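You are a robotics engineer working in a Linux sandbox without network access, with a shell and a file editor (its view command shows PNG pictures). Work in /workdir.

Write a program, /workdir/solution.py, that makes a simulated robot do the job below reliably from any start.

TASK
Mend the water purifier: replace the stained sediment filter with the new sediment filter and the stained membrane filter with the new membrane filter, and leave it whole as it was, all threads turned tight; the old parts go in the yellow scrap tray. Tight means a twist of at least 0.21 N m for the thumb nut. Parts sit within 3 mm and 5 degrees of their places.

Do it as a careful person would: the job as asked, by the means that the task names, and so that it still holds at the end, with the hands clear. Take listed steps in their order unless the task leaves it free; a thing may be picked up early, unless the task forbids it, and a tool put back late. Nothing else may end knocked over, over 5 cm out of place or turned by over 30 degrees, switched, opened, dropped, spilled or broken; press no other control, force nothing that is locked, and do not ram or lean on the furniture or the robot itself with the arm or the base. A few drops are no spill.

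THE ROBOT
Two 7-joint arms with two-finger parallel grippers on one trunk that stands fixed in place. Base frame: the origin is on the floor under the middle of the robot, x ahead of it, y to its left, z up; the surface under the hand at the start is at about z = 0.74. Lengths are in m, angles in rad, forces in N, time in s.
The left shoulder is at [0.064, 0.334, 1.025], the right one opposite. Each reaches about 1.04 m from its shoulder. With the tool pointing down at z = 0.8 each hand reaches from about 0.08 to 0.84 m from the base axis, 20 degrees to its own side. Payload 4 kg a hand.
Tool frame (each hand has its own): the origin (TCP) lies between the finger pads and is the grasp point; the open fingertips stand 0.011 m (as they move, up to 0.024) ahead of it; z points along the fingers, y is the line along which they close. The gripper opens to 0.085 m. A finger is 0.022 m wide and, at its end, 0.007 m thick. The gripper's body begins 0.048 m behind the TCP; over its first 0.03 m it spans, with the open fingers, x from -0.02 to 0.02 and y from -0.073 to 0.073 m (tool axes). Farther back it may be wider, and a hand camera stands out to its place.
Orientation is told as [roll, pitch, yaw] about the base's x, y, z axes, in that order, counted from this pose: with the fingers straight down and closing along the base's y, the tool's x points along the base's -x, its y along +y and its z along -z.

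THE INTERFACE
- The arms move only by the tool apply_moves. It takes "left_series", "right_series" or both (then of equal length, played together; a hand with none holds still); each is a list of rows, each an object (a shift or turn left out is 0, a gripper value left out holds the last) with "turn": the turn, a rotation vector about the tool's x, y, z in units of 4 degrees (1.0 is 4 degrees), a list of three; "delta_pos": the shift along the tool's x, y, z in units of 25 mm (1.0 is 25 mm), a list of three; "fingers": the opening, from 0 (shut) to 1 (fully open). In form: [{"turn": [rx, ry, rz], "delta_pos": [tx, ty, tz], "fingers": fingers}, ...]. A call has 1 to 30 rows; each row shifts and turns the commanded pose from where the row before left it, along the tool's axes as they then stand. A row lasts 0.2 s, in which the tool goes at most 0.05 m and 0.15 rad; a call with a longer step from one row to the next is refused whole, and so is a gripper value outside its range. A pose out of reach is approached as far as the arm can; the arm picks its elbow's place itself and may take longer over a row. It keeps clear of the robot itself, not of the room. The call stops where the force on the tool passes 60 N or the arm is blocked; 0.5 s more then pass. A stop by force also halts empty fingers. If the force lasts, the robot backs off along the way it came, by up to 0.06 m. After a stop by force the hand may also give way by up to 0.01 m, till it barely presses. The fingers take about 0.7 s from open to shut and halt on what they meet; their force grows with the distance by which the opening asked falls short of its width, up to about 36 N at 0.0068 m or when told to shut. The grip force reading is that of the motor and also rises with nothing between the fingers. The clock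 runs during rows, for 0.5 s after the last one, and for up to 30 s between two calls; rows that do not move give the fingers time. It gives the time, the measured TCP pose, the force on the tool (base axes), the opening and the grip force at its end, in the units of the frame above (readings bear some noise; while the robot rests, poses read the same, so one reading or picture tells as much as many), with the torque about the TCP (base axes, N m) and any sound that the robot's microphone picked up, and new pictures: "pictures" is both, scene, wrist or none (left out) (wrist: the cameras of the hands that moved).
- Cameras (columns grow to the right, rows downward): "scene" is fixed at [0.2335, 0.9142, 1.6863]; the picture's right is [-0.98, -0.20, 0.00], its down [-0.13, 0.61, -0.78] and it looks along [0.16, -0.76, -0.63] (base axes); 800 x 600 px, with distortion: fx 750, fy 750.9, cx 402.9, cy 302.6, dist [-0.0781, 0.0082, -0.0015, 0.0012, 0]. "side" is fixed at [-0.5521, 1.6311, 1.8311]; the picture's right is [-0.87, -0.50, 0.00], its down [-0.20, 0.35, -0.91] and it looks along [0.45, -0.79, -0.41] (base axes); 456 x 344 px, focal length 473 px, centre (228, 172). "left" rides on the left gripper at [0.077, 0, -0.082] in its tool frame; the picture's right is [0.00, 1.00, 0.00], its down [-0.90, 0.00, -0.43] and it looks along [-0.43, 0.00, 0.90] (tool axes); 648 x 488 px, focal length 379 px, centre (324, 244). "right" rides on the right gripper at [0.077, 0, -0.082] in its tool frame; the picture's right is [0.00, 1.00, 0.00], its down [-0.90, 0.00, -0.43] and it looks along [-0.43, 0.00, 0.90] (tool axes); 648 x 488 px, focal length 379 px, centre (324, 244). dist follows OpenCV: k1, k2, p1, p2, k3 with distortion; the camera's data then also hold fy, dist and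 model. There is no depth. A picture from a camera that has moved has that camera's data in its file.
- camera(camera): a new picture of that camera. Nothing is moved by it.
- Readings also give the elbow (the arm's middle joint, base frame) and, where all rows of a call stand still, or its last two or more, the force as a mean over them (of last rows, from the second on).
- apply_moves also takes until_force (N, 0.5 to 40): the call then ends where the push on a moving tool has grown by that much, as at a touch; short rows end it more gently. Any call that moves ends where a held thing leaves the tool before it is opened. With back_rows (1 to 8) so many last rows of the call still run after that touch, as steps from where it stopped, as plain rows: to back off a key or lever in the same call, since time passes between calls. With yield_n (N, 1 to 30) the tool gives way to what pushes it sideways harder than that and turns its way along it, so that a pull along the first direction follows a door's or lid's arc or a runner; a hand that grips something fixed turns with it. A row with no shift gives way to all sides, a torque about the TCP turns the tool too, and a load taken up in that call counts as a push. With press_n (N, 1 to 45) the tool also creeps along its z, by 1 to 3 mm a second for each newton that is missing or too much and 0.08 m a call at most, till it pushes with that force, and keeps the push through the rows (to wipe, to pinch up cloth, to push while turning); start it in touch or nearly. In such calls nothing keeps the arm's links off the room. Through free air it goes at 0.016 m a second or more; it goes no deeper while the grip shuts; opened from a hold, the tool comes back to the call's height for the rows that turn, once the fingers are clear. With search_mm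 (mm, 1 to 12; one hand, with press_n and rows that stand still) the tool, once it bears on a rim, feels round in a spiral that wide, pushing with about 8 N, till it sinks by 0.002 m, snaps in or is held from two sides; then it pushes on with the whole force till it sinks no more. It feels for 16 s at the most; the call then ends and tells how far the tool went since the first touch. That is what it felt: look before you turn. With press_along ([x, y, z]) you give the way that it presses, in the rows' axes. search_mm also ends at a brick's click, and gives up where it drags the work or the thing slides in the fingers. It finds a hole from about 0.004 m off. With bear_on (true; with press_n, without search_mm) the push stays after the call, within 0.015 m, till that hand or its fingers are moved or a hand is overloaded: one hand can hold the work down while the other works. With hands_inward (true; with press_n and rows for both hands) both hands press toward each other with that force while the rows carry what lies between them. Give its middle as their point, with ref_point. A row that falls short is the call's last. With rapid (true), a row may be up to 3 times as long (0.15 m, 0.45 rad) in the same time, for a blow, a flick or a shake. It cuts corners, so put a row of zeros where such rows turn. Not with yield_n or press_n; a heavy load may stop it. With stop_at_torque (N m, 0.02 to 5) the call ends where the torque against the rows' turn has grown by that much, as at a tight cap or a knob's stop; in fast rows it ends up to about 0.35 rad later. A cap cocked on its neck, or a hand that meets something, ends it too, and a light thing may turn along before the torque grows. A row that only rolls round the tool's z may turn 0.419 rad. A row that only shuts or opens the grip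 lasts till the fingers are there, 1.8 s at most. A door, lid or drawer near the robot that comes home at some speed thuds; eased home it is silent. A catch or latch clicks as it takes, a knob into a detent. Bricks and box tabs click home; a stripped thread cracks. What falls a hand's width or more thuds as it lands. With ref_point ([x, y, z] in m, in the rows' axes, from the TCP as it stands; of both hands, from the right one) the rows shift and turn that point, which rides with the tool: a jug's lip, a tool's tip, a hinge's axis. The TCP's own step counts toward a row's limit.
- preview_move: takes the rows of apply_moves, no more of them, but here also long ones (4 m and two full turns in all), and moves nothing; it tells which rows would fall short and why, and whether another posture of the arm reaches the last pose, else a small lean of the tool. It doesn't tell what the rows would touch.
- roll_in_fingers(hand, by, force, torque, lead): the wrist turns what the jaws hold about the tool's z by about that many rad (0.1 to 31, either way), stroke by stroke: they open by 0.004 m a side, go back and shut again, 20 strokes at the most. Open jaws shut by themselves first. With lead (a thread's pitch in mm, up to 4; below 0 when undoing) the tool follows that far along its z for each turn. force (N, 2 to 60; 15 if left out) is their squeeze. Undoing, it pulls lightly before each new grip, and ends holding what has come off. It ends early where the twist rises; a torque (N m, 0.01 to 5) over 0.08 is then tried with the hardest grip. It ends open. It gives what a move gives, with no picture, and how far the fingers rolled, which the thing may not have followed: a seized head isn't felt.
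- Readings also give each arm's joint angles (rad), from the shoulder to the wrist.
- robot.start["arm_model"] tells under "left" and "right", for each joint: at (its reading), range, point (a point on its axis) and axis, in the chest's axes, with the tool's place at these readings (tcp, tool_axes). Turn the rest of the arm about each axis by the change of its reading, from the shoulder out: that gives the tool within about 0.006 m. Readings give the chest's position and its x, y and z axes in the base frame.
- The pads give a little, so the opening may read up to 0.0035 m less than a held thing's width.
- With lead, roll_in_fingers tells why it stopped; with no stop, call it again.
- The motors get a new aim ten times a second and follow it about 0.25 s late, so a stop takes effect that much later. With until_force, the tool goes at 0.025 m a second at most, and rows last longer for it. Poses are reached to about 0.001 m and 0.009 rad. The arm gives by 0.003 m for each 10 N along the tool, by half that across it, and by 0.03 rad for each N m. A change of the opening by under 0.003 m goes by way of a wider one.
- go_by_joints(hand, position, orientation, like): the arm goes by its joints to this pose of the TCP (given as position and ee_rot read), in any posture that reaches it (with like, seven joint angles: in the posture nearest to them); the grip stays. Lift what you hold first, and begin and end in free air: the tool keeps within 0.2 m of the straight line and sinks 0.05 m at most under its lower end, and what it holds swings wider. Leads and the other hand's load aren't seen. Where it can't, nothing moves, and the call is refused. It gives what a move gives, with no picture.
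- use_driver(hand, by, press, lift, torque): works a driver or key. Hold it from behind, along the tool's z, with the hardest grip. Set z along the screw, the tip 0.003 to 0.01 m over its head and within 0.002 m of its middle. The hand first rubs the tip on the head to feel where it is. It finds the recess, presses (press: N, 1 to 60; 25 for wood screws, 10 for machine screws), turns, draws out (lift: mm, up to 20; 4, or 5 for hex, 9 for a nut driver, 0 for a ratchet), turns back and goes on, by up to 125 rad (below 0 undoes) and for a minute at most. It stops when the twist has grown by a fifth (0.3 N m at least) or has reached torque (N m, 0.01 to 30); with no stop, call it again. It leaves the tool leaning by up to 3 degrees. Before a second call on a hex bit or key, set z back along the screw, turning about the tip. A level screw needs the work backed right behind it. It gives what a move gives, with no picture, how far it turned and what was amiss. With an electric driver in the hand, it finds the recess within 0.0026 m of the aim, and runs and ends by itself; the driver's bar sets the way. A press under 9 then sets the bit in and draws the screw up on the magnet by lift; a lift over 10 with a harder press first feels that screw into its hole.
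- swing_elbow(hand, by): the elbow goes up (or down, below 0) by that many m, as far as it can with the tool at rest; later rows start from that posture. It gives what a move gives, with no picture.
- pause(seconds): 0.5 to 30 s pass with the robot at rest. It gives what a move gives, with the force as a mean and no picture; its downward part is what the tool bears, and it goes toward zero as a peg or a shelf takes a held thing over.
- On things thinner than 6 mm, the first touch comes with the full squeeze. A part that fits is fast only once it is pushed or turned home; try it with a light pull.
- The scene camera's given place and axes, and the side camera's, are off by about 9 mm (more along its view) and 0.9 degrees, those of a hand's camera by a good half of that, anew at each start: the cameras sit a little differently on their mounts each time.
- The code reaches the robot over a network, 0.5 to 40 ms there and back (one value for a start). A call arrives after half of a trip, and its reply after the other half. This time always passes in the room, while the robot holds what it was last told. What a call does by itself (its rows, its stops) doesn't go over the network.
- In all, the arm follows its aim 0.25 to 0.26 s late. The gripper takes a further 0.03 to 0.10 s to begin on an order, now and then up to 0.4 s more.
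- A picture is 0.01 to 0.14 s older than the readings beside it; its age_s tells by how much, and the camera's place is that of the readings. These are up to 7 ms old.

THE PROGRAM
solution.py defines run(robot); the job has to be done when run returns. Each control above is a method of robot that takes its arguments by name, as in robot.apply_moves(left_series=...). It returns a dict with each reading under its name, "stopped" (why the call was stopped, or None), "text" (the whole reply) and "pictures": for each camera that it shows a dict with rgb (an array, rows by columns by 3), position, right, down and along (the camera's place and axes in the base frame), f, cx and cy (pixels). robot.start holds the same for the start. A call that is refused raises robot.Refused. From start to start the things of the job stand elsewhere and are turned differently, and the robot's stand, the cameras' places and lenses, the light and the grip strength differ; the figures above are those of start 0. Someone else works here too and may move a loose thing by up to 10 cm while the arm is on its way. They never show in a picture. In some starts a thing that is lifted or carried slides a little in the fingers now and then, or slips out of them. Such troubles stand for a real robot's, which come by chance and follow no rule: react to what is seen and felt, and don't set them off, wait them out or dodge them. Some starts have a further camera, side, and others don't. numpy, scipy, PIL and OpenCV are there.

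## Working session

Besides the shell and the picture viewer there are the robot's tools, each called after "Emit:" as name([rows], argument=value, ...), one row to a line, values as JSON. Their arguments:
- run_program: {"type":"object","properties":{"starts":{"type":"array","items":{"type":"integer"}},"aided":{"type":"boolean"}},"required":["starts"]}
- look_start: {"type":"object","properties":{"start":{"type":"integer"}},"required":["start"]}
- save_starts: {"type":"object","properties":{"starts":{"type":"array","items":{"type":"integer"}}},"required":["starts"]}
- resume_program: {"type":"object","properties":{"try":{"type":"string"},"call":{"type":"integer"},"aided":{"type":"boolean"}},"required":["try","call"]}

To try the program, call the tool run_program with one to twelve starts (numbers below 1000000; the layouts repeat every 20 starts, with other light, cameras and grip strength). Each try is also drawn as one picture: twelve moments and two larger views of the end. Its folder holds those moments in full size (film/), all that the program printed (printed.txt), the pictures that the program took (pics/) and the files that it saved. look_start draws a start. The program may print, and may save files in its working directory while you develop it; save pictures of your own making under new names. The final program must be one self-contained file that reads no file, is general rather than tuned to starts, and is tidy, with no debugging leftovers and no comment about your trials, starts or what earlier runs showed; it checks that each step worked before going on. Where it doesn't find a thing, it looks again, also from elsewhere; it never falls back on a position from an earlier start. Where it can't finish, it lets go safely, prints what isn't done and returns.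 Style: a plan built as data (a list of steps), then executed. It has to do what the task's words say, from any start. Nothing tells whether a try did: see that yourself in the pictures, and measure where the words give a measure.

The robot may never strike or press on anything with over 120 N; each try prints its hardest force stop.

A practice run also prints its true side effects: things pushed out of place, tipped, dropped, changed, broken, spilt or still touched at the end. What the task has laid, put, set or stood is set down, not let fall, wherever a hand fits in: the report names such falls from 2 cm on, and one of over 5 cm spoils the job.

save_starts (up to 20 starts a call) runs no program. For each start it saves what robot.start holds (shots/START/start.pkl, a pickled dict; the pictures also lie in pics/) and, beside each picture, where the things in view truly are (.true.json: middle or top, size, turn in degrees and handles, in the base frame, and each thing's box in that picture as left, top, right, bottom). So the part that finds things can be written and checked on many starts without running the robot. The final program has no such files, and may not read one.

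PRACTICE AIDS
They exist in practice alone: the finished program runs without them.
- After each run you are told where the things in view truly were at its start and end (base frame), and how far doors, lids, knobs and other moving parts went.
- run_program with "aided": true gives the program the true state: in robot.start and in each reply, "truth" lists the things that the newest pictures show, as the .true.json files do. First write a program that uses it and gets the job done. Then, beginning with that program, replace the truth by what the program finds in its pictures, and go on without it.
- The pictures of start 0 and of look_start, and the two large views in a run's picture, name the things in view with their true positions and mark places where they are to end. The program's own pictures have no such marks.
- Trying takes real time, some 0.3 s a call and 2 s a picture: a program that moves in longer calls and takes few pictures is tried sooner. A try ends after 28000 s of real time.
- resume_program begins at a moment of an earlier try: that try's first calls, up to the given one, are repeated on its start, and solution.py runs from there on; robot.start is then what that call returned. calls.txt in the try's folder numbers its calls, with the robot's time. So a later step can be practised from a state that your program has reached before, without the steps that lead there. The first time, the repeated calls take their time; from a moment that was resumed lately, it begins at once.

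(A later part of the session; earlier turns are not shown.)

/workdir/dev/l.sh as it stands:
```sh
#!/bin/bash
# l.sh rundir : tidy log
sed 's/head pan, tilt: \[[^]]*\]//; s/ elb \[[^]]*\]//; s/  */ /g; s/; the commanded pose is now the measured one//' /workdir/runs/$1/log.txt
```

Emit:
run_program(starts=[101,102,104,105,107,108,109,110,111,112,113,117])

```text
start 101: the program ran to its end; ended at 1640 s after 856 calls; force stops 0; side effects: none; picture: runs/032_start101/film.png
truly, at the start (base frame, m): purifier base middle [0.518, -0.078, 0.829], turned -156.0 degrees; sediment filter middle [0.366, 0.105, 0.816], turned 93.0 degrees; carbon filter middle [0.552, -0.063, 0.846], turned -156.0 degrees; membrane filter middle [0.513, 0.149, 0.816], turned -25.0 degrees; polishing filter middle [0.413, -0.124, 0.846], turned -156.0 degrees; clamp plate middle [0.518, -0.078, 0.912], turned -156.0 degrees; link pipe middle [0.587, -0.047, 0.923], turned -156.0 degrees; link pipe middle [0.448, -0.109, 0.923], turned -156.0 degrees; thumb nut middle [0.664, -0.013, 0.914], turned -156.0 degrees; thumb nut middle [0.371, -0.143, 0.914], turned -156.0 degrees; stained sediment filter middle [0.622, -0.032, 0.846], turned -156.0 degrees; stained membrane filter middle [0.483, -0.094, 0.846], turned -156.0 degrees; scrap top [0.489, -0.3, 0.744], turned -85.0 degrees; yellow scrap tray middle [0.489, -0.3, 0.762], turned -85.0 degrees; blue lock grip middle [0.475, 0.29, 0.752], turned -90.0 degrees; yellow spark button middle [0.38, 0.295, 0.753], turned -90.0 degrees
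truly, at the end (base frame, m): purifier base middle [0.517, -0.078, 0.829], turned -156.0 degrees; sediment filter middle [0.621, -0.032, 0.846], turned -4.0 degrees; carbon filter middle [0.552, -0.063, 0.846], turned -156.0 degrees; membrane filter middle [0.483, -0.094, 0.846], turned -91.0 degrees; polishing filter middle [0.413, -0.124, 0.846], turned -156.0 degrees; clamp plate middle [0.518, -0.078, 0.912], turned -156.0 degrees; link pipe middle [0.587, -0.047, 0.923], turned -156.0 degrees; link pipe middle [0.448, -0.109, 0.923], turned -156.0 degrees; thumb nut middle [0.664, -0.014, 0.914], turned -34.0 degrees; thumb nut middle [0.371, -0.143, 0.914], turned -57.0 degrees; stained sediment filter middle [0.441, -0.305, 0.82], turned -105.0 degrees; stained membrane filter middle [0.537, -0.295, 0.82], turned -120.0 degrees; scrap top [0.489, -0.3, 0.744], turned -85.0 degrees; orange gas can middle [0.46, 0.425, 0.805], turned -90.0 degrees; green battery middle [0.405, 0.36, 0.765], turned -90.0 degrees; gas knob middle [0.365, 0.425, 0.749], turned -20.0 degrees
1400 put_in: the second pipe is not where it was
1640 The purifier is mended.

start 102: the program ran to its end; ended at 1538 s after 844 calls; force stops 0; side effects: none; picture: runs/032_start102/film.png
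truly, at the start (base frame, m): purifier base middle [0.42, -0.061, 0.829], turned -86.0 degrees; sediment filter middle [0.584, -0.053, 0.816], turned -85.0 degrees; carbon filter middle [0.417, -0.023, 0.846], turned -86.0 degrees; membrane filter middle [0.607, 0.123, 0.816], turned -86.0 degrees; polishing filter middle [0.429, -0.175, 0.846], turned -86.0 degrees; clamp plate middle [0.42, -0.061, 0.912], turned -86.0 degrees; link pipe middle [0.414, 0.014, 0.923], turned -86.0 degrees; link pipe middle [0.426, -0.137, 0.923], turned -86.0 degrees; thumb nut middle [0.407, 0.098, 0.914], turned -86.0 degrees; thumb nut middle [0.432, -0.221, 0.914], turned -86.0 degrees; stained sediment filter middle [0.411, 0.052, 0.846], turned -86.0 degrees; stained membrane filter middle [0.423, -0.099, 0.846], turned -86.0 degrees; scrap top [0.434, -0.374, 0.744], turned -99.0 degrees; yellow scrap tray middle [0.434, -0.374, 0.762], turned -99.0 degrees
truly, at the end (base frame, m): purifier base middle [0.419, -0.061, 0.829], turned -86.0 degrees; sediment filter middle [0.41, 0.052, 0.846], turned -126.0 degrees; carbon filter middle [0.416, -0.023, 0.846], turned -86.0 degrees; membrane filter middle [0.422, -0.098, 0.846], turned -52.0 degrees; polishing filter middle [0.427, -0.175, 0.846], turned -86.0 degrees; clamp plate middle [0.419, -0.061, 0.912], turned -86.0 degrees; link pipe middle [0.413, 0.015, 0.923], turned -86.0 degrees; link pipe middle [0.425, -0.137, 0.923], turned -86.0 degrees; thumb nut middle [0.407, 0.098, 0.914], turned -49.0 degrees; thumb nut middle [0.43, -0.221, 0.914], turned -63.0 degrees; stained sediment filter middle [0.479, -0.381, 0.82], turned -120.0 degrees; stained membrane filter middle [0.385, -0.366, 0.82], turned -135.0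 degrees; scrap top [0.434, -0.374, 0.744], turned -99.0 degrees; orange gas can middle [0.46, 0.425, 0.805], turned -90.0 degrees; green battery middle [0.405, 0.36, 0.765], turned -90.0 degrees; gas knob middle [0.365, 0.425, 0.749], turned -20.0 degrees
728 put_in: the purifier does not look as it should
1402 put_in: the purifier is not where it was
1538 The purifier is mended.

start 104: the program ran to its end; ended at 1365 s after 716 calls; force stops 0; side effects: none; picture: runs/032_start104/film.png
truly, at the start (base frame, m): purifier base middle [0.52, -0.16, 0.829], turned -105.0 degrees; sediment filter middle [0.364, -0.157, 0.816], turned -22.0 degrees; carbon filter middle [0.53, -0.123, 0.846], turned -105.0 degrees; membrane filter middle [0.33, -0.006, 0.816], turned 20.0 degrees; polishing filter middle [0.49, -0.27, 0.846], turned -105.0 degrees; clamp plate middle [0.52, -0.16, 0.912], turned -105.0 degrees; link pipe middle [0.54, -0.086, 0.923], turned -105.0 degrees; link pipe middle [0.5, -0.233, 0.923], turned -105.0 degrees; thumb nut middle [0.562, -0.005, 0.914], turned -105.0 degrees; thumb nut middle [0.478, -0.314, 0.914], turned -105.0 degrees; stained sediment filter middle [0.55, -0.05, 0.846], turned -105.0 degrees; stained membrane filter middle [0.51, -0.196, 0.846], turned -105.0 degrees; scrap top [0.484, -0.456, 0.744], turned -83.0 degrees; yellow scrap tray middle [0.484, -0.456, 0.762], turned -83.0 degrees; black can cover middle [0.5, 0.205, 0.762], turned -90.0 degrees; blue lock grip middle [0.375, 0.19, 0.752], turned -90.0 degrees
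truly, at the end (base frame, m): purifier base middle [0.52, -0.16, 0.829], turned -105.0 degrees; sediment filter middle [0.55, -0.05, 0.846], turned -52.0 degrees; carbon filter middle [0.53, -0.123, 0.846], turned -105.0 degrees; membrane filter middle [0.51, -0.196, 0.846], turned -25.0 degrees; polishing filter middle [0.49, -0.27, 0.846], turned -105.0 degrees; clamp plate middle [0.52, -0.159, 0.912], turned -105.0 degrees; link pipe middle [0.54, -0.086, 0.923], turned -105.0 degrees; link pipe middle [0.5, -0.233, 0.923], turned -105.0 degrees; thumb nut middle [0.562, -0.005, 0.914], turned -76.0 degrees; thumb nut middle [0.478, -0.314, 0.914], turned -75.0 degrees; stained sediment filter middle [0.532, -0.451, 0.82], turned -120.0 degrees; stained membrane filter middle [0.436, -0.462, 0.82], turned -150.0 degrees; scrap top [0.484, -0.456, 0.744], turned -83.0 degrees; orange gas can middle [0.36, 0.325, 0.805], turned -90.0 degrees
1365 The purifier is mended.

start 105: the program ran to its end; ended at 1431 s after 797 calls; force stops 0; side effects: none; picture: runs/032_start105/film.png
truly, at the start (base frame, m): purifier base middle [0.491, -0.079, 0.829], turned -97.0 degrees; sediment filter middle [0.41, 0.231, 0.816], turned 1.0 degrees; carbon filter middle [0.495, -0.041, 0.846], turned -97.0 degrees; membrane filter middle [0.593, 0.203, 0.816], turned -111.0 degrees; polishing filter middle [0.477, -0.192, 0.846], turned -97.0 degrees; clamp plate middle [0.491, -0.079, 0.912], turned -97.0 degrees; link pipe middle [0.499, -0.003, 0.923], turned -97.0 degrees; link pipe middle [0.482, -0.154, 0.923], turned -97.0 degrees; thumb nut middle [0.509, 0.08, 0.914], turned -97.0 degrees; thumb nut middle [0.472, -0.238, 0.914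], turned -97.0 degrees; stained sediment filter middle [0.504, 0.034, 0.846], turned -97.0 degrees; stained membrane filter middle [0.486, -0.117, 0.846], turned -97.0 degrees; scrap top [0.485, -0.368, 0.744], turned -83.0 degrees; yellow scrap tray middle [0.485, -0.368, 0.762], turned -83.0 degrees
truly, at the end (base frame, m): purifier base middle [0.49, -0.079, 0.829], turned -97.0 degrees; sediment filter middle [0.504, 0.034, 0.846], turned -6.0 degrees; carbon filter middle [0.495, -0.041, 0.846], turned -97.0 degrees; membrane filter middle [0.486, -0.117, 0.846], turned -132.0 degrees; polishing filter middle [0.477, -0.192, 0.846], turned -97.0 degrees; clamp plate middle [0.49, -0.079, 0.912], turned -97.0 degrees; link pipe middle [0.499, -0.004, 0.923], turned -97.0 degrees; link pipe middle [0.481, -0.155, 0.923], turned -97.0 degrees; thumb nut middle [0.509, 0.08, 0.914], turned -10.0 degrees; thumb nut middle [0.471, -0.238, 0.914], turned -27.0 degrees; stained sediment filter middle [0.437, -0.375, 0.82], turned -120.0 degrees; stained membrane filter middle [0.532, -0.363, 0.82], turned -120.0 degrees; scrap top [0.485, -0.368, 0.744], turned -83.0 degrees; orange gas can middle [0.41, 0.425, 0.805], turned -90.0 degrees; green battery middle [0.355, 0.36, 0.765], turned -90.0 degrees; pot support middle [0.333, 0.535, 0.764], turned 0.0 degrees
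1431 The purifier is mended.

start 107: the program ran to its end; ended at 1514 s after 846 calls; force stops 0; side effects: none; picture: runs/032_start107/film.png
truly, at the start (base frame, m): purifier base middle [0.479, -0.105, 0.829], turned -131.0 degrees; sediment filter middle [0.467, 0.116, 0.816], turned 9.0 degrees; carbon filter middle [0.504, -0.076, 0.846], turned -131.0 degrees; membrane filter middle [0.507, 0.203, 0.816], turned -37.0 degrees; polishing filter middle [0.405, -0.191, 0.846], turned -131.0 degrees; clamp plate middle [0.479, -0.105, 0.912], turned -131.0 degrees; link pipe middle [0.528, -0.047, 0.923], turned -131.0 degrees; link pipe middle [0.429, -0.163, 0.923], turned -131.0 degrees; thumb nut middle [0.583, 0.016, 0.914], turned -131.0 degrees; thumb nut middle [0.375, -0.226, 0.914], turned -131.0 degrees; stained sediment filter middle [0.553, -0.018, 0.846], turned -131.0 degrees; stained membrane filter middle [0.454, -0.134, 0.846], turned -131.0 degrees; scrap top [0.425, -0.392, 0.744], turned -92.0 degrees; yellow scrap tray middle [0.425, -0.392, 0.762], turned -92.0 degrees
truly, at the end (base frame, m): purifier base middle [0.478, -0.104, 0.829], turned -131.0 degrees; sediment filter middle [0.553, -0.018, 0.846], turned -47.0 degrees; carbon filter middle [0.503, -0.076, 0.846], turned -131.0 degrees; membrane filter middle [0.453, -0.133, 0.846], turned -120.0 degrees; polishing filter middle [0.404, -0.191, 0.846], turned -131.0 degrees; clamp plate middle [0.479, -0.104, 0.912], turned -131.0 degrees; link pipe middle [0.528, -0.047, 0.923], turned -131.0 degrees; link pipe middle [0.428, -0.162, 0.923], turned -131.0 degrees; thumb nut middle [0.583, 0.016, 0.914], turned -17.0 degrees; thumb nut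 middle [0.374, -0.225, 0.914], turned 119.0 degrees; stained sediment filter middle [0.473, -0.393, 0.82], turned -120.0 degrees; stained membrane filter middle [0.378, -0.391, 0.82], turned -135.0 degrees; scrap top [0.425, -0.392, 0.744], turned -92.0 degrees; orange gas can middle [0.41, 0.425, 0.805], turned -90.0 degrees; green battery middle [0.355, 0.36, 0.765], turned -90.0 degrees; pot support middle [0.333, 0.535, 0.764], turned 0.0 degrees
1514 The purifier is mended.

start 108: the program ran to its end; ended at 1386 s after 771 calls; force stops 0; side effects: none; picture: runs/032_start108/film.png
truly, at the start (base frame, m): purifier base middle [0.432, -0.001, 0.829], turned -87.0 degrees; sediment filter middle [0.273, 0.015, 0.816], turned 71.0 degrees; carbon filter middle [0.429, 0.037, 0.846], turned -87.0 degrees; membrane filter middle [0.598, -0.089, 0.816], turned 170.0 degrees; polishing filter middle [0.438, -0.115, 0.846], turned -87.0 degrees; clamp plate middle [0.432, -0.001, 0.912], turned -87.0 degrees; link pipe middle [0.427, 0.075, 0.923], turned -87.0 degrees; link pipe middle [0.436, -0.077, 0.923], turned -87.0 degrees; thumb nut middle [0.422, 0.159, 0.914], turned -87.0 degrees; thumb nut middle [0.441, -0.161, 0.914], turned -87.0 degrees; stained sediment filter middle [0.425, 0.113, 0.846], turned -87.0 degrees; stained membrane filter middle [0.434, -0.039, 0.846], turned -87.0 degrees; scrap top [0.48, -0.36, 0.744], turned -100.0 degrees; yellow scrap tray middle [0.48, -0.36, 0.762], turned -100.0 degrees; yellow spark button middle [0.33, 0.295, 0.753], turned -90.0 degrees; blue lock grip middle [0.425, 0.29, 0.752], turned -90.0 degrees
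truly, at the end (base frame, m): purifier base middle [0.431, -0.001, 0.829], turned -87.0 degrees; sediment filter middle [0.424, 0.113, 0.846], turned 29.0 degrees; carbon filter middle [0.429, 0.037, 0.846], turned -87.0 degrees; membrane filter middle [0.433, -0.04, 0.846], turned 113.0 degrees; polishing filter middle [0.437, -0.115, 0.846], turned -87.0 degrees; clamp plate middle [0.431, -0.001, 0.912], turned -87.0 degrees; link pipe middle [0.426, 0.075, 0.923], turned -87.0 degrees; link pipe middle [0.435, -0.077, 0.923], turned -87.0 degrees; thumb nut middle [0.422, 0.159, 0.914], turned -66.0 degrees; thumb nut middle [0.439, -0.161, 0.914], turned 152.0 degrees; stained sediment filter middle [0.432, -0.353, 0.82], turned -105.0 degrees; stained membrane filter middle [0.527, -0.367, 0.82], turned -135.0 degrees; scrap top [0.48, -0.36, 0.744], turned -100.0 degrees; orange gas can middle [0.41, 0.425, 0.805], turned -90.0 degrees; green battery middle [0.355, 0.36, 0.765], turned -90.0 degrees; pot support middle [0.333, 0.535, 0.764], turned 0.0 degrees
1386 The purifier is mended.

start 109: the program ran to its end; ended at 1445 s after 763 calls; force stops 0; side effects: none; picture: runs/032_start109/film.png
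truly, at the start (base frame, m): purifier base middle [0.413, -0.071, 0.829], turned -59.0 degrees; sediment filter middle [0.354, 0.172, 0.816], turned -88.0 degrees; carbon filter middle [0.393, -0.038, 0.846], turned -59.0 degrees; membrane filter middle [0.46, 0.204, 0.816], turned 21.0 degrees; polishing filter middle [0.473, -0.168, 0.846], turned -59.0 degrees; clamp plate middle [0.413, -0.071, 0.912], turned -59.0 degrees; link pipe middle [0.374, -0.006, 0.923], turned -59.0 degrees; link pipe middle [0.453, -0.135, 0.923], turned -59.0 degrees; thumb nut middle [0.33, 0.066, 0.914], turned -59.0 degrees; thumb nut middle [0.497, -0.207, 0.914], turned -59.0 degrees; stained sediment filter middle [0.354, 0.027, 0.846], turned -59.0 degrees; stained membrane filter middle [0.433, -0.103, 0.846], turned -59.0 degrees; scrap top [0.488, -0.367, 0.744], turned -102.0 degrees; blue lock grip middle [0.425, 0.29, 0.752], turned -90.0 degrees; black can cover middle [0.55, 0.305, 0.762], turned -90.0 degrees; yellow spark button middle [0.33, 0.295, 0.753], turned -90.0 degrees
truly, at the end (base frame, m): purifier base middle [0.413, -0.071, 0.829], turned -59.0 degrees; sediment filter middle [0.354, 0.027, 0.846], turned -101.0 degrees; carbon filter middle [0.393, -0.038, 0.846], turned -59.0 degrees; membrane filter middle [0.432, -0.102, 0.846], turned 52.0 degrees; polishing filter middle [0.473, -0.168, 0.846], turned -59.0 degrees; clamp plate middle [0.413, -0.07, 0.912], turned -58.0 degrees; link pipe middle [0.374, -0.006, 0.923], turned -59.0 degrees; link pipe middle [0.453, -0.135, 0.923], turned -59.0 degrees; thumb nut middle [0.33, 0.066, 0.914], turned -42.0 degrees; thumb nut middle [0.497, -0.207, 0.914], turned 21.0 degrees; stained sediment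 filter middle [0.517, -0.374, 0.82], turned -149.0 degrees; stained membrane filter middle [0.424, -0.353, 0.82], turned 180.0 degrees; scrap top [0.488, -0.367, 0.744], turned -102.0 degrees; orange gas can middle [0.41, 0.425, 0.805], turned -90.0 degrees; green battery middle [0.355, 0.36, 0.765], turned -90.0 degrees; pot support middle [0.333, 0.535, 0.764], turned 0.0 degrees
589 scrap: the stained sediment filter met something on its way down
1445 The purifier is mended.

start 110: the program ran to its end; ended at 1486 s after 797 calls; force stops 0; side effects: none; picture: runs/032_start110/film.png
truly, at the start (base frame, m): purifier base middle [0.528, -0.059, 0.829], turned -123.0 degrees; sediment filter middle [0.373, 0.222, 0.816], turned -87.0 degrees; carbon filter middle [0.549, -0.027, 0.846], turned -123.0 degrees; membrane filter middle [0.333, -0.123, 0.816], turned -177.0 degrees; polishing filter middle [0.465, -0.154, 0.846], turned -123.0 degrees; clamp plate middle [0.528, -0.059, 0.912], turned -123.0 degrees; link pipe middle [0.57, 0.005, 0.923], turned -123.0 degrees; link pipe middle [0.486, -0.122, 0.923], turned -123.0 degrees; thumb nut middle [0.616, 0.075, 0.914], turned -123.0 degrees; thumb nut middle [0.44, -0.193, 0.914], turned -123.0 degrees; stained sediment filter middle [0.591, 0.036, 0.846], turned -123.0 degrees; stained membrane filter middle [0.507, -0.091, 0.846], turned -123.0 degrees; scrap top [0.487, -0.363, 0.744], turned -84.0 degrees; yellow scrap tray middle [0.487, -0.363, 0.762], turned -84.0 degrees
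truly, at the end (base frame, m): purifier base middle [0.527, -0.058, 0.829], turned -124.0 degrees; sediment filter middle [0.591, 0.036, 0.846], turned -121.0 degrees; carbon filter middle [0.548, -0.027, 0.846], turned -124.0 degrees; membrane filter middle [0.505, -0.09, 0.846], turned 135.0 degrees; polishing filter middle [0.463, -0.153, 0.846], turned -124.0 degrees; clamp plate middle [0.528, -0.058, 0.912], turned -124.0 degrees; link pipe middle [0.57, 0.005, 0.923], turned -124.0 degrees; link pipe middle [0.485, -0.122, 0.923], turned -124.0 degrees; thumb nut middle [0.616, 0.074, 0.914], turned 37.0 degrees; thumb nut middle [0.438, -0.191, 0.914], turned -83.0 degrees; stained sediment filter middle [0.439, -0.368, 0.82], turned -120.0 degrees; stained membrane filter middle [0.535, -0.357, 0.82], turned -120.0 degrees; scrap top [0.487, -0.363, 0.744], turned -84.0 degrees; orange gas can middle [0.41, 0.425, 0.805], turned -90.0 degrees; green battery middle [0.355, 0.36, 0.765], turned -90.0 degrees; pot support middle [0.333, 0.535, 0.764], turned 0.0 degrees
1486 The purifier is mended.

start 111: the program ran to its end; ended at 1354 s after 786 calls; force stops 0; side effects: none; picture: runs/032_start111/film.png
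truly, at the start (base frame, m): purifier base middle [0.458, -0.09, 0.829], turned -96.0 degrees; sediment filter middle [0.327, -0.145, 0.816], turned 152.0 degrees; carbon filter middle [0.462, -0.052, 0.846], turned -96.0 degrees; membrane filter middle [0.288, 0.173, 0.816], turned -133.0 degrees; polishing filter middle [0.447, -0.204, 0.846], turned -96.0 degrees; clamp plate middle [0.458, -0.09, 0.912], turned -96.0 degrees; link pipe middle [0.466, -0.015, 0.923], turned -96.0 degrees; link pipe middle [0.451, -0.166, 0.923], turned -96.0 degrees; thumb nut middle [0.474, 0.069, 0.914], turned -96.0 degrees; thumb nut middle [0.442, -0.249, 0.914], turned -96.0 degrees; stained sediment filter middle [0.47, 0.023, 0.846], turned -96.0 degrees; stained membrane filter middle [0.454, -0.128, 0.846], turned -96.0 degrees; scrap top [0.413, -0.397, 0.744], turned -89.0 degrees; blue lock grip middle [0.425, 0.29, 0.752], turned -90.0 degrees; black can cover middle [0.55, 0.305, 0.762], turned -90.0 degrees; yellow spark button middle [0.33, 0.295, 0.753], turned -90.0 degrees
truly, at the end (base frame, m): purifier base middle [0.458, -0.09, 0.829], turned -96.0 degrees; sediment filter middle [0.469, 0.023, 0.846], turned 86.0 degrees; carbon filter middle [0.462, -0.052, 0.846], turned -96.0 degrees; membrane filter middle [0.454, -0.128, 0.846], turned 176.0 degrees; polishing filter middle [0.446, -0.204, 0.846], turned -96.0 degrees; clamp plate middle [0.457, -0.09, 0.912], turned -96.0 degrees; link pipe middle [0.465, -0.015, 0.923], turned -96.0 degrees; link pipe middle [0.45, -0.166, 0.923], turned -96.0 degrees; thumb nut middle [0.474, 0.069, 0.914], turned -56.0 degrees; thumb nut middle [0.442, -0.249, 0.914], turned -44.0 degrees; stained sediment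 filter middle [0.367, -0.396, 0.82], turned -76.0 degrees; stained membrane filter middle [0.427, -0.356, 0.82], turned -135.0 degrees; scrap top [0.413, -0.397, 0.744], turned -89.0 degrees; orange gas can middle [0.41, 0.425, 0.805], turned -90.0 degrees; green battery middle [0.355, 0.36, 0.765], turned -90.0 degrees; pot support middle [0.333, 0.535, 0.764], turned 0.0 degrees
549 scrap: the stained sediment filter met something on its way down
1354 The purifier is mended.

start 112: the program ran to its end; ended at 1483 s after 828 calls; force stops 0; side effects: none; picture: runs/032_start112/film.png
truly, at the start (base frame, m): purifier base middle [0.377, -0.205, 0.829], turned -90.0 degrees; sediment filter middle [0.577, -0.163, 0.816], turned 148.0 degrees; carbon filter middle [0.377, -0.167, 0.846], turned -90.0 degrees; membrane filter middle [0.58, -0.051, 0.816], turned -130.0 degrees; polishing filter middle [0.377, -0.319, 0.846], turned -90.0 degrees; clamp plate middle [0.377, -0.205, 0.912], turned -90.0 degrees; link pipe middle [0.377, -0.129, 0.923], turned -90.0 degrees; link pipe middle [0.377, -0.281, 0.923], turned -90.0 degrees; thumb nut middle [0.378, -0.045, 0.914], turned -90.0 degrees; thumb nut middle [0.376, -0.365, 0.914], turned -90.0 degrees; stained sediment filter middle [0.378, -0.091, 0.846], turned -90.0 degrees; stained membrane filter middle [0.377, -0.243, 0.846], turned -90.0 degrees; scrap top [0.555, -0.382, 0.744], turned -92.0 degrees
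truly, at the end (base frame, m): purifier base middle [0.377, -0.205, 0.829], turned -90.0 degrees; sediment filter middle [0.378, -0.091, 0.846], turned 146.0 degrees; carbon filter middle [0.377, -0.167, 0.846], turned -90.0 degrees; membrane filter middle [0.376, -0.244, 0.846], turned -146.0 degrees; polishing filter middle [0.376, -0.319, 0.846], turned -90.0 degrees; clamp plate middle [0.376, -0.205, 0.912], turned -90.0 degrees; link pipe middle [0.377, -0.129, 0.923], turned -90.0 degrees; link pipe middle [0.376, -0.282, 0.923], turned -90.0 degrees; thumb nut middle [0.377, -0.045, 0.914], turned 46.0 degrees; thumb nut middle [0.376, -0.365, 0.914], turned -30.0 degrees; stained sediment filter middle [0.506, -0.38, 0.82], turned -120.0 degrees; stained membrane filter middle [0.605, -0.383, 0.82], turned -45.0 degrees; scrap top [0.555, -0.382, 0.744], turned -92.0 degrees; orange gas can middle [0.46, 0.325, 0.805], turned -90.0 degrees; pot support middle [0.383, 0.435, 0.764], turned 0.0 degrees; pot support middle [0.383, 0.485, 0.764], turned 0.0 degrees
1484 The purifier is mended.

start 113: the program ran to its end; ended at 1372 s after 792 calls; force stops 0; side effects: none; picture: runs/032_start113/film.png
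truly, at the start (base frame, m): purifier base middle [0.506, -0.091, 0.829], turned -88.0 degrees; sediment filter middle [0.469, 0.183, 0.816], turned 13.0 degrees; carbon filter middle [0.505, -0.053, 0.846], turned -88.0 degrees; membrane filter middle [0.337, -0.007, 0.816], turned -155.0 degrees; polishing filter middle [0.509, -0.205, 0.846], turned -88.0 degrees; clamp plate middle [0.506, -0.091, 0.912], turned -88.0 degrees; link pipe middle [0.504, -0.015, 0.923], turned -88.0 degrees; link pipe middle [0.508, -0.167, 0.923], turned -88.0 degrees; thumb nut middle [0.502, 0.069, 0.914], turned -88.0 degrees; thumb nut middle [0.511, -0.251, 0.914], turned -88.0 degrees; stained sediment filter middle [0.503, 0.023, 0.846], turned -88.0 degrees; stained membrane filter middle [0.507, -0.129, 0.846], turned -88.0 degrees; scrap top [0.559, -0.372, 0.744], turned -93.0 degrees; blue lock grip middle [0.425, 0.29, 0.752], turned -90.0 degrees; black can cover middle [0.55, 0.305, 0.762], turned -90.0 degrees; yellow spark button middle [0.33, 0.295, 0.753], turned -90.0 degrees
truly, at the end (base frame, m): purifier base middle [0.505, -0.091, 0.829], turned -89.0 degrees; sediment filter middle [0.503, 0.022, 0.846], turned 29.0 degrees; carbon filter middle [0.504, -0.053, 0.846], turned -89.0 degrees; membrane filter middle [0.507, -0.13, 0.846], turned 177.0 degrees; polishing filter middle [0.508, -0.205, 0.846], turned -89.0 degrees; clamp plate middle [0.505, -0.091, 0.912], turned -89.0 degrees; link pipe middle [0.504, -0.015, 0.923], turned -89.0 degrees; link pipe middle [0.507, -0.167, 0.923], turned -89.0 degrees; thumb nut middle [0.502, 0.069, 0.914], turned -76.0 degrees; thumb nut middle [0.509, -0.251, 0.914], turned -56.0 degrees; stained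 sediment filter middle [0.511, -0.369, 0.82], turned -120.0 degrees; stained membrane filter middle [0.606, -0.374, 0.82], turned -60.0 degrees; scrap top [0.559, -0.372, 0.744], turned -93.0 degrees; orange gas can middle [0.41, 0.425, 0.805], turned -90.0 degrees
1372 The purifier is mended.

start 117: the program ran to its end; ended at 1481 s after 793 calls; force stops 0; side effects: none; picture: runs/032_start117/film.png
truly, at the start (base frame, m): purifier base middle [0.417, -0.138, 0.829], turned -85.0 degrees; sediment filter middle [0.302, 0.134, 0.816], turned 65.0 degrees; carbon filter middle [0.413, -0.101, 0.846], turned -85.0 degrees; membrane filter middle [0.572, 0.082, 0.816], turned 86.0 degrees; polishing filter middle [0.428, -0.252, 0.846], turned -85.0 degrees; clamp plate middle [0.417, -0.138, 0.912], turned -85.0 degrees; link pipe middle [0.41, -0.063, 0.923], turned -85.0 degrees; link pipe middle [0.424, -0.214, 0.923], turned -85.0 degrees; thumb nut middle [0.402, 0.021, 0.914], turned -85.0 degrees; thumb nut middle [0.432, -0.298, 0.914], turned -85.0 degrees; stained sediment filter middle [0.406, -0.025, 0.846], turned -85.0 degrees; stained membrane filter middle [0.421, -0.176, 0.846], turned -85.0 degrees; scrap top [0.4, -0.422, 0.744], turned -86.0 degrees; yellow scrap tray middle [0.4, -0.422, 0.762], turned -86.0 degrees; purifier leaflet middle [0.669, -0.226, 0.873], turned -79.0 degrees; black can cover middle [0.5, 0.255, 0.762], turned -90.0 degrees
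truly, at the end (base frame, m): purifier base middle [0.417, -0.138, 0.829], turned -85.0 degrees; sediment filter middle [0.407, -0.025, 0.846], turned 15.0 degrees; carbon filter middle [0.413, -0.101, 0.846], turned -85.0 degrees; membrane filter middle [0.421, -0.176, 0.846], turned 61.0 degrees; polishing filter middle [0.427, -0.252, 0.846], turned -85.0 degrees; clamp plate middle [0.417, -0.138, 0.912], turned -85.0 degrees; link pipe middle [0.41, -0.063, 0.923], turned -85.0 degrees; link pipe middle [0.424, -0.214, 0.923], turned -85.0 degrees; thumb nut middle [0.402, 0.021, 0.914], turned 149.0 degrees; thumb nut middle [0.432, -0.298, 0.914], turned -73.0 degrees; stained sediment filter middle [0.448, -0.42, 0.82], turned -120.0 degrees; stained membrane filter middle [0.354, -0.425, 0.82], turned -120.0 degrees; scrap top [0.4, -0.422, 0.744], turned -86.0 degrees; orange gas can middle [0.36, 0.375, 0.805], turned -90.0 degrees; pot support middle [0.283, 0.485, 0.764], turned 0.0 degrees; green battery middle [0.305, 0.31, 0.765], turned -90.0 degrees
486 lay_aside: the right hand met something on its way down
1100 screw_on: the first nut is not where it was
1481 The purifier is mended.
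```

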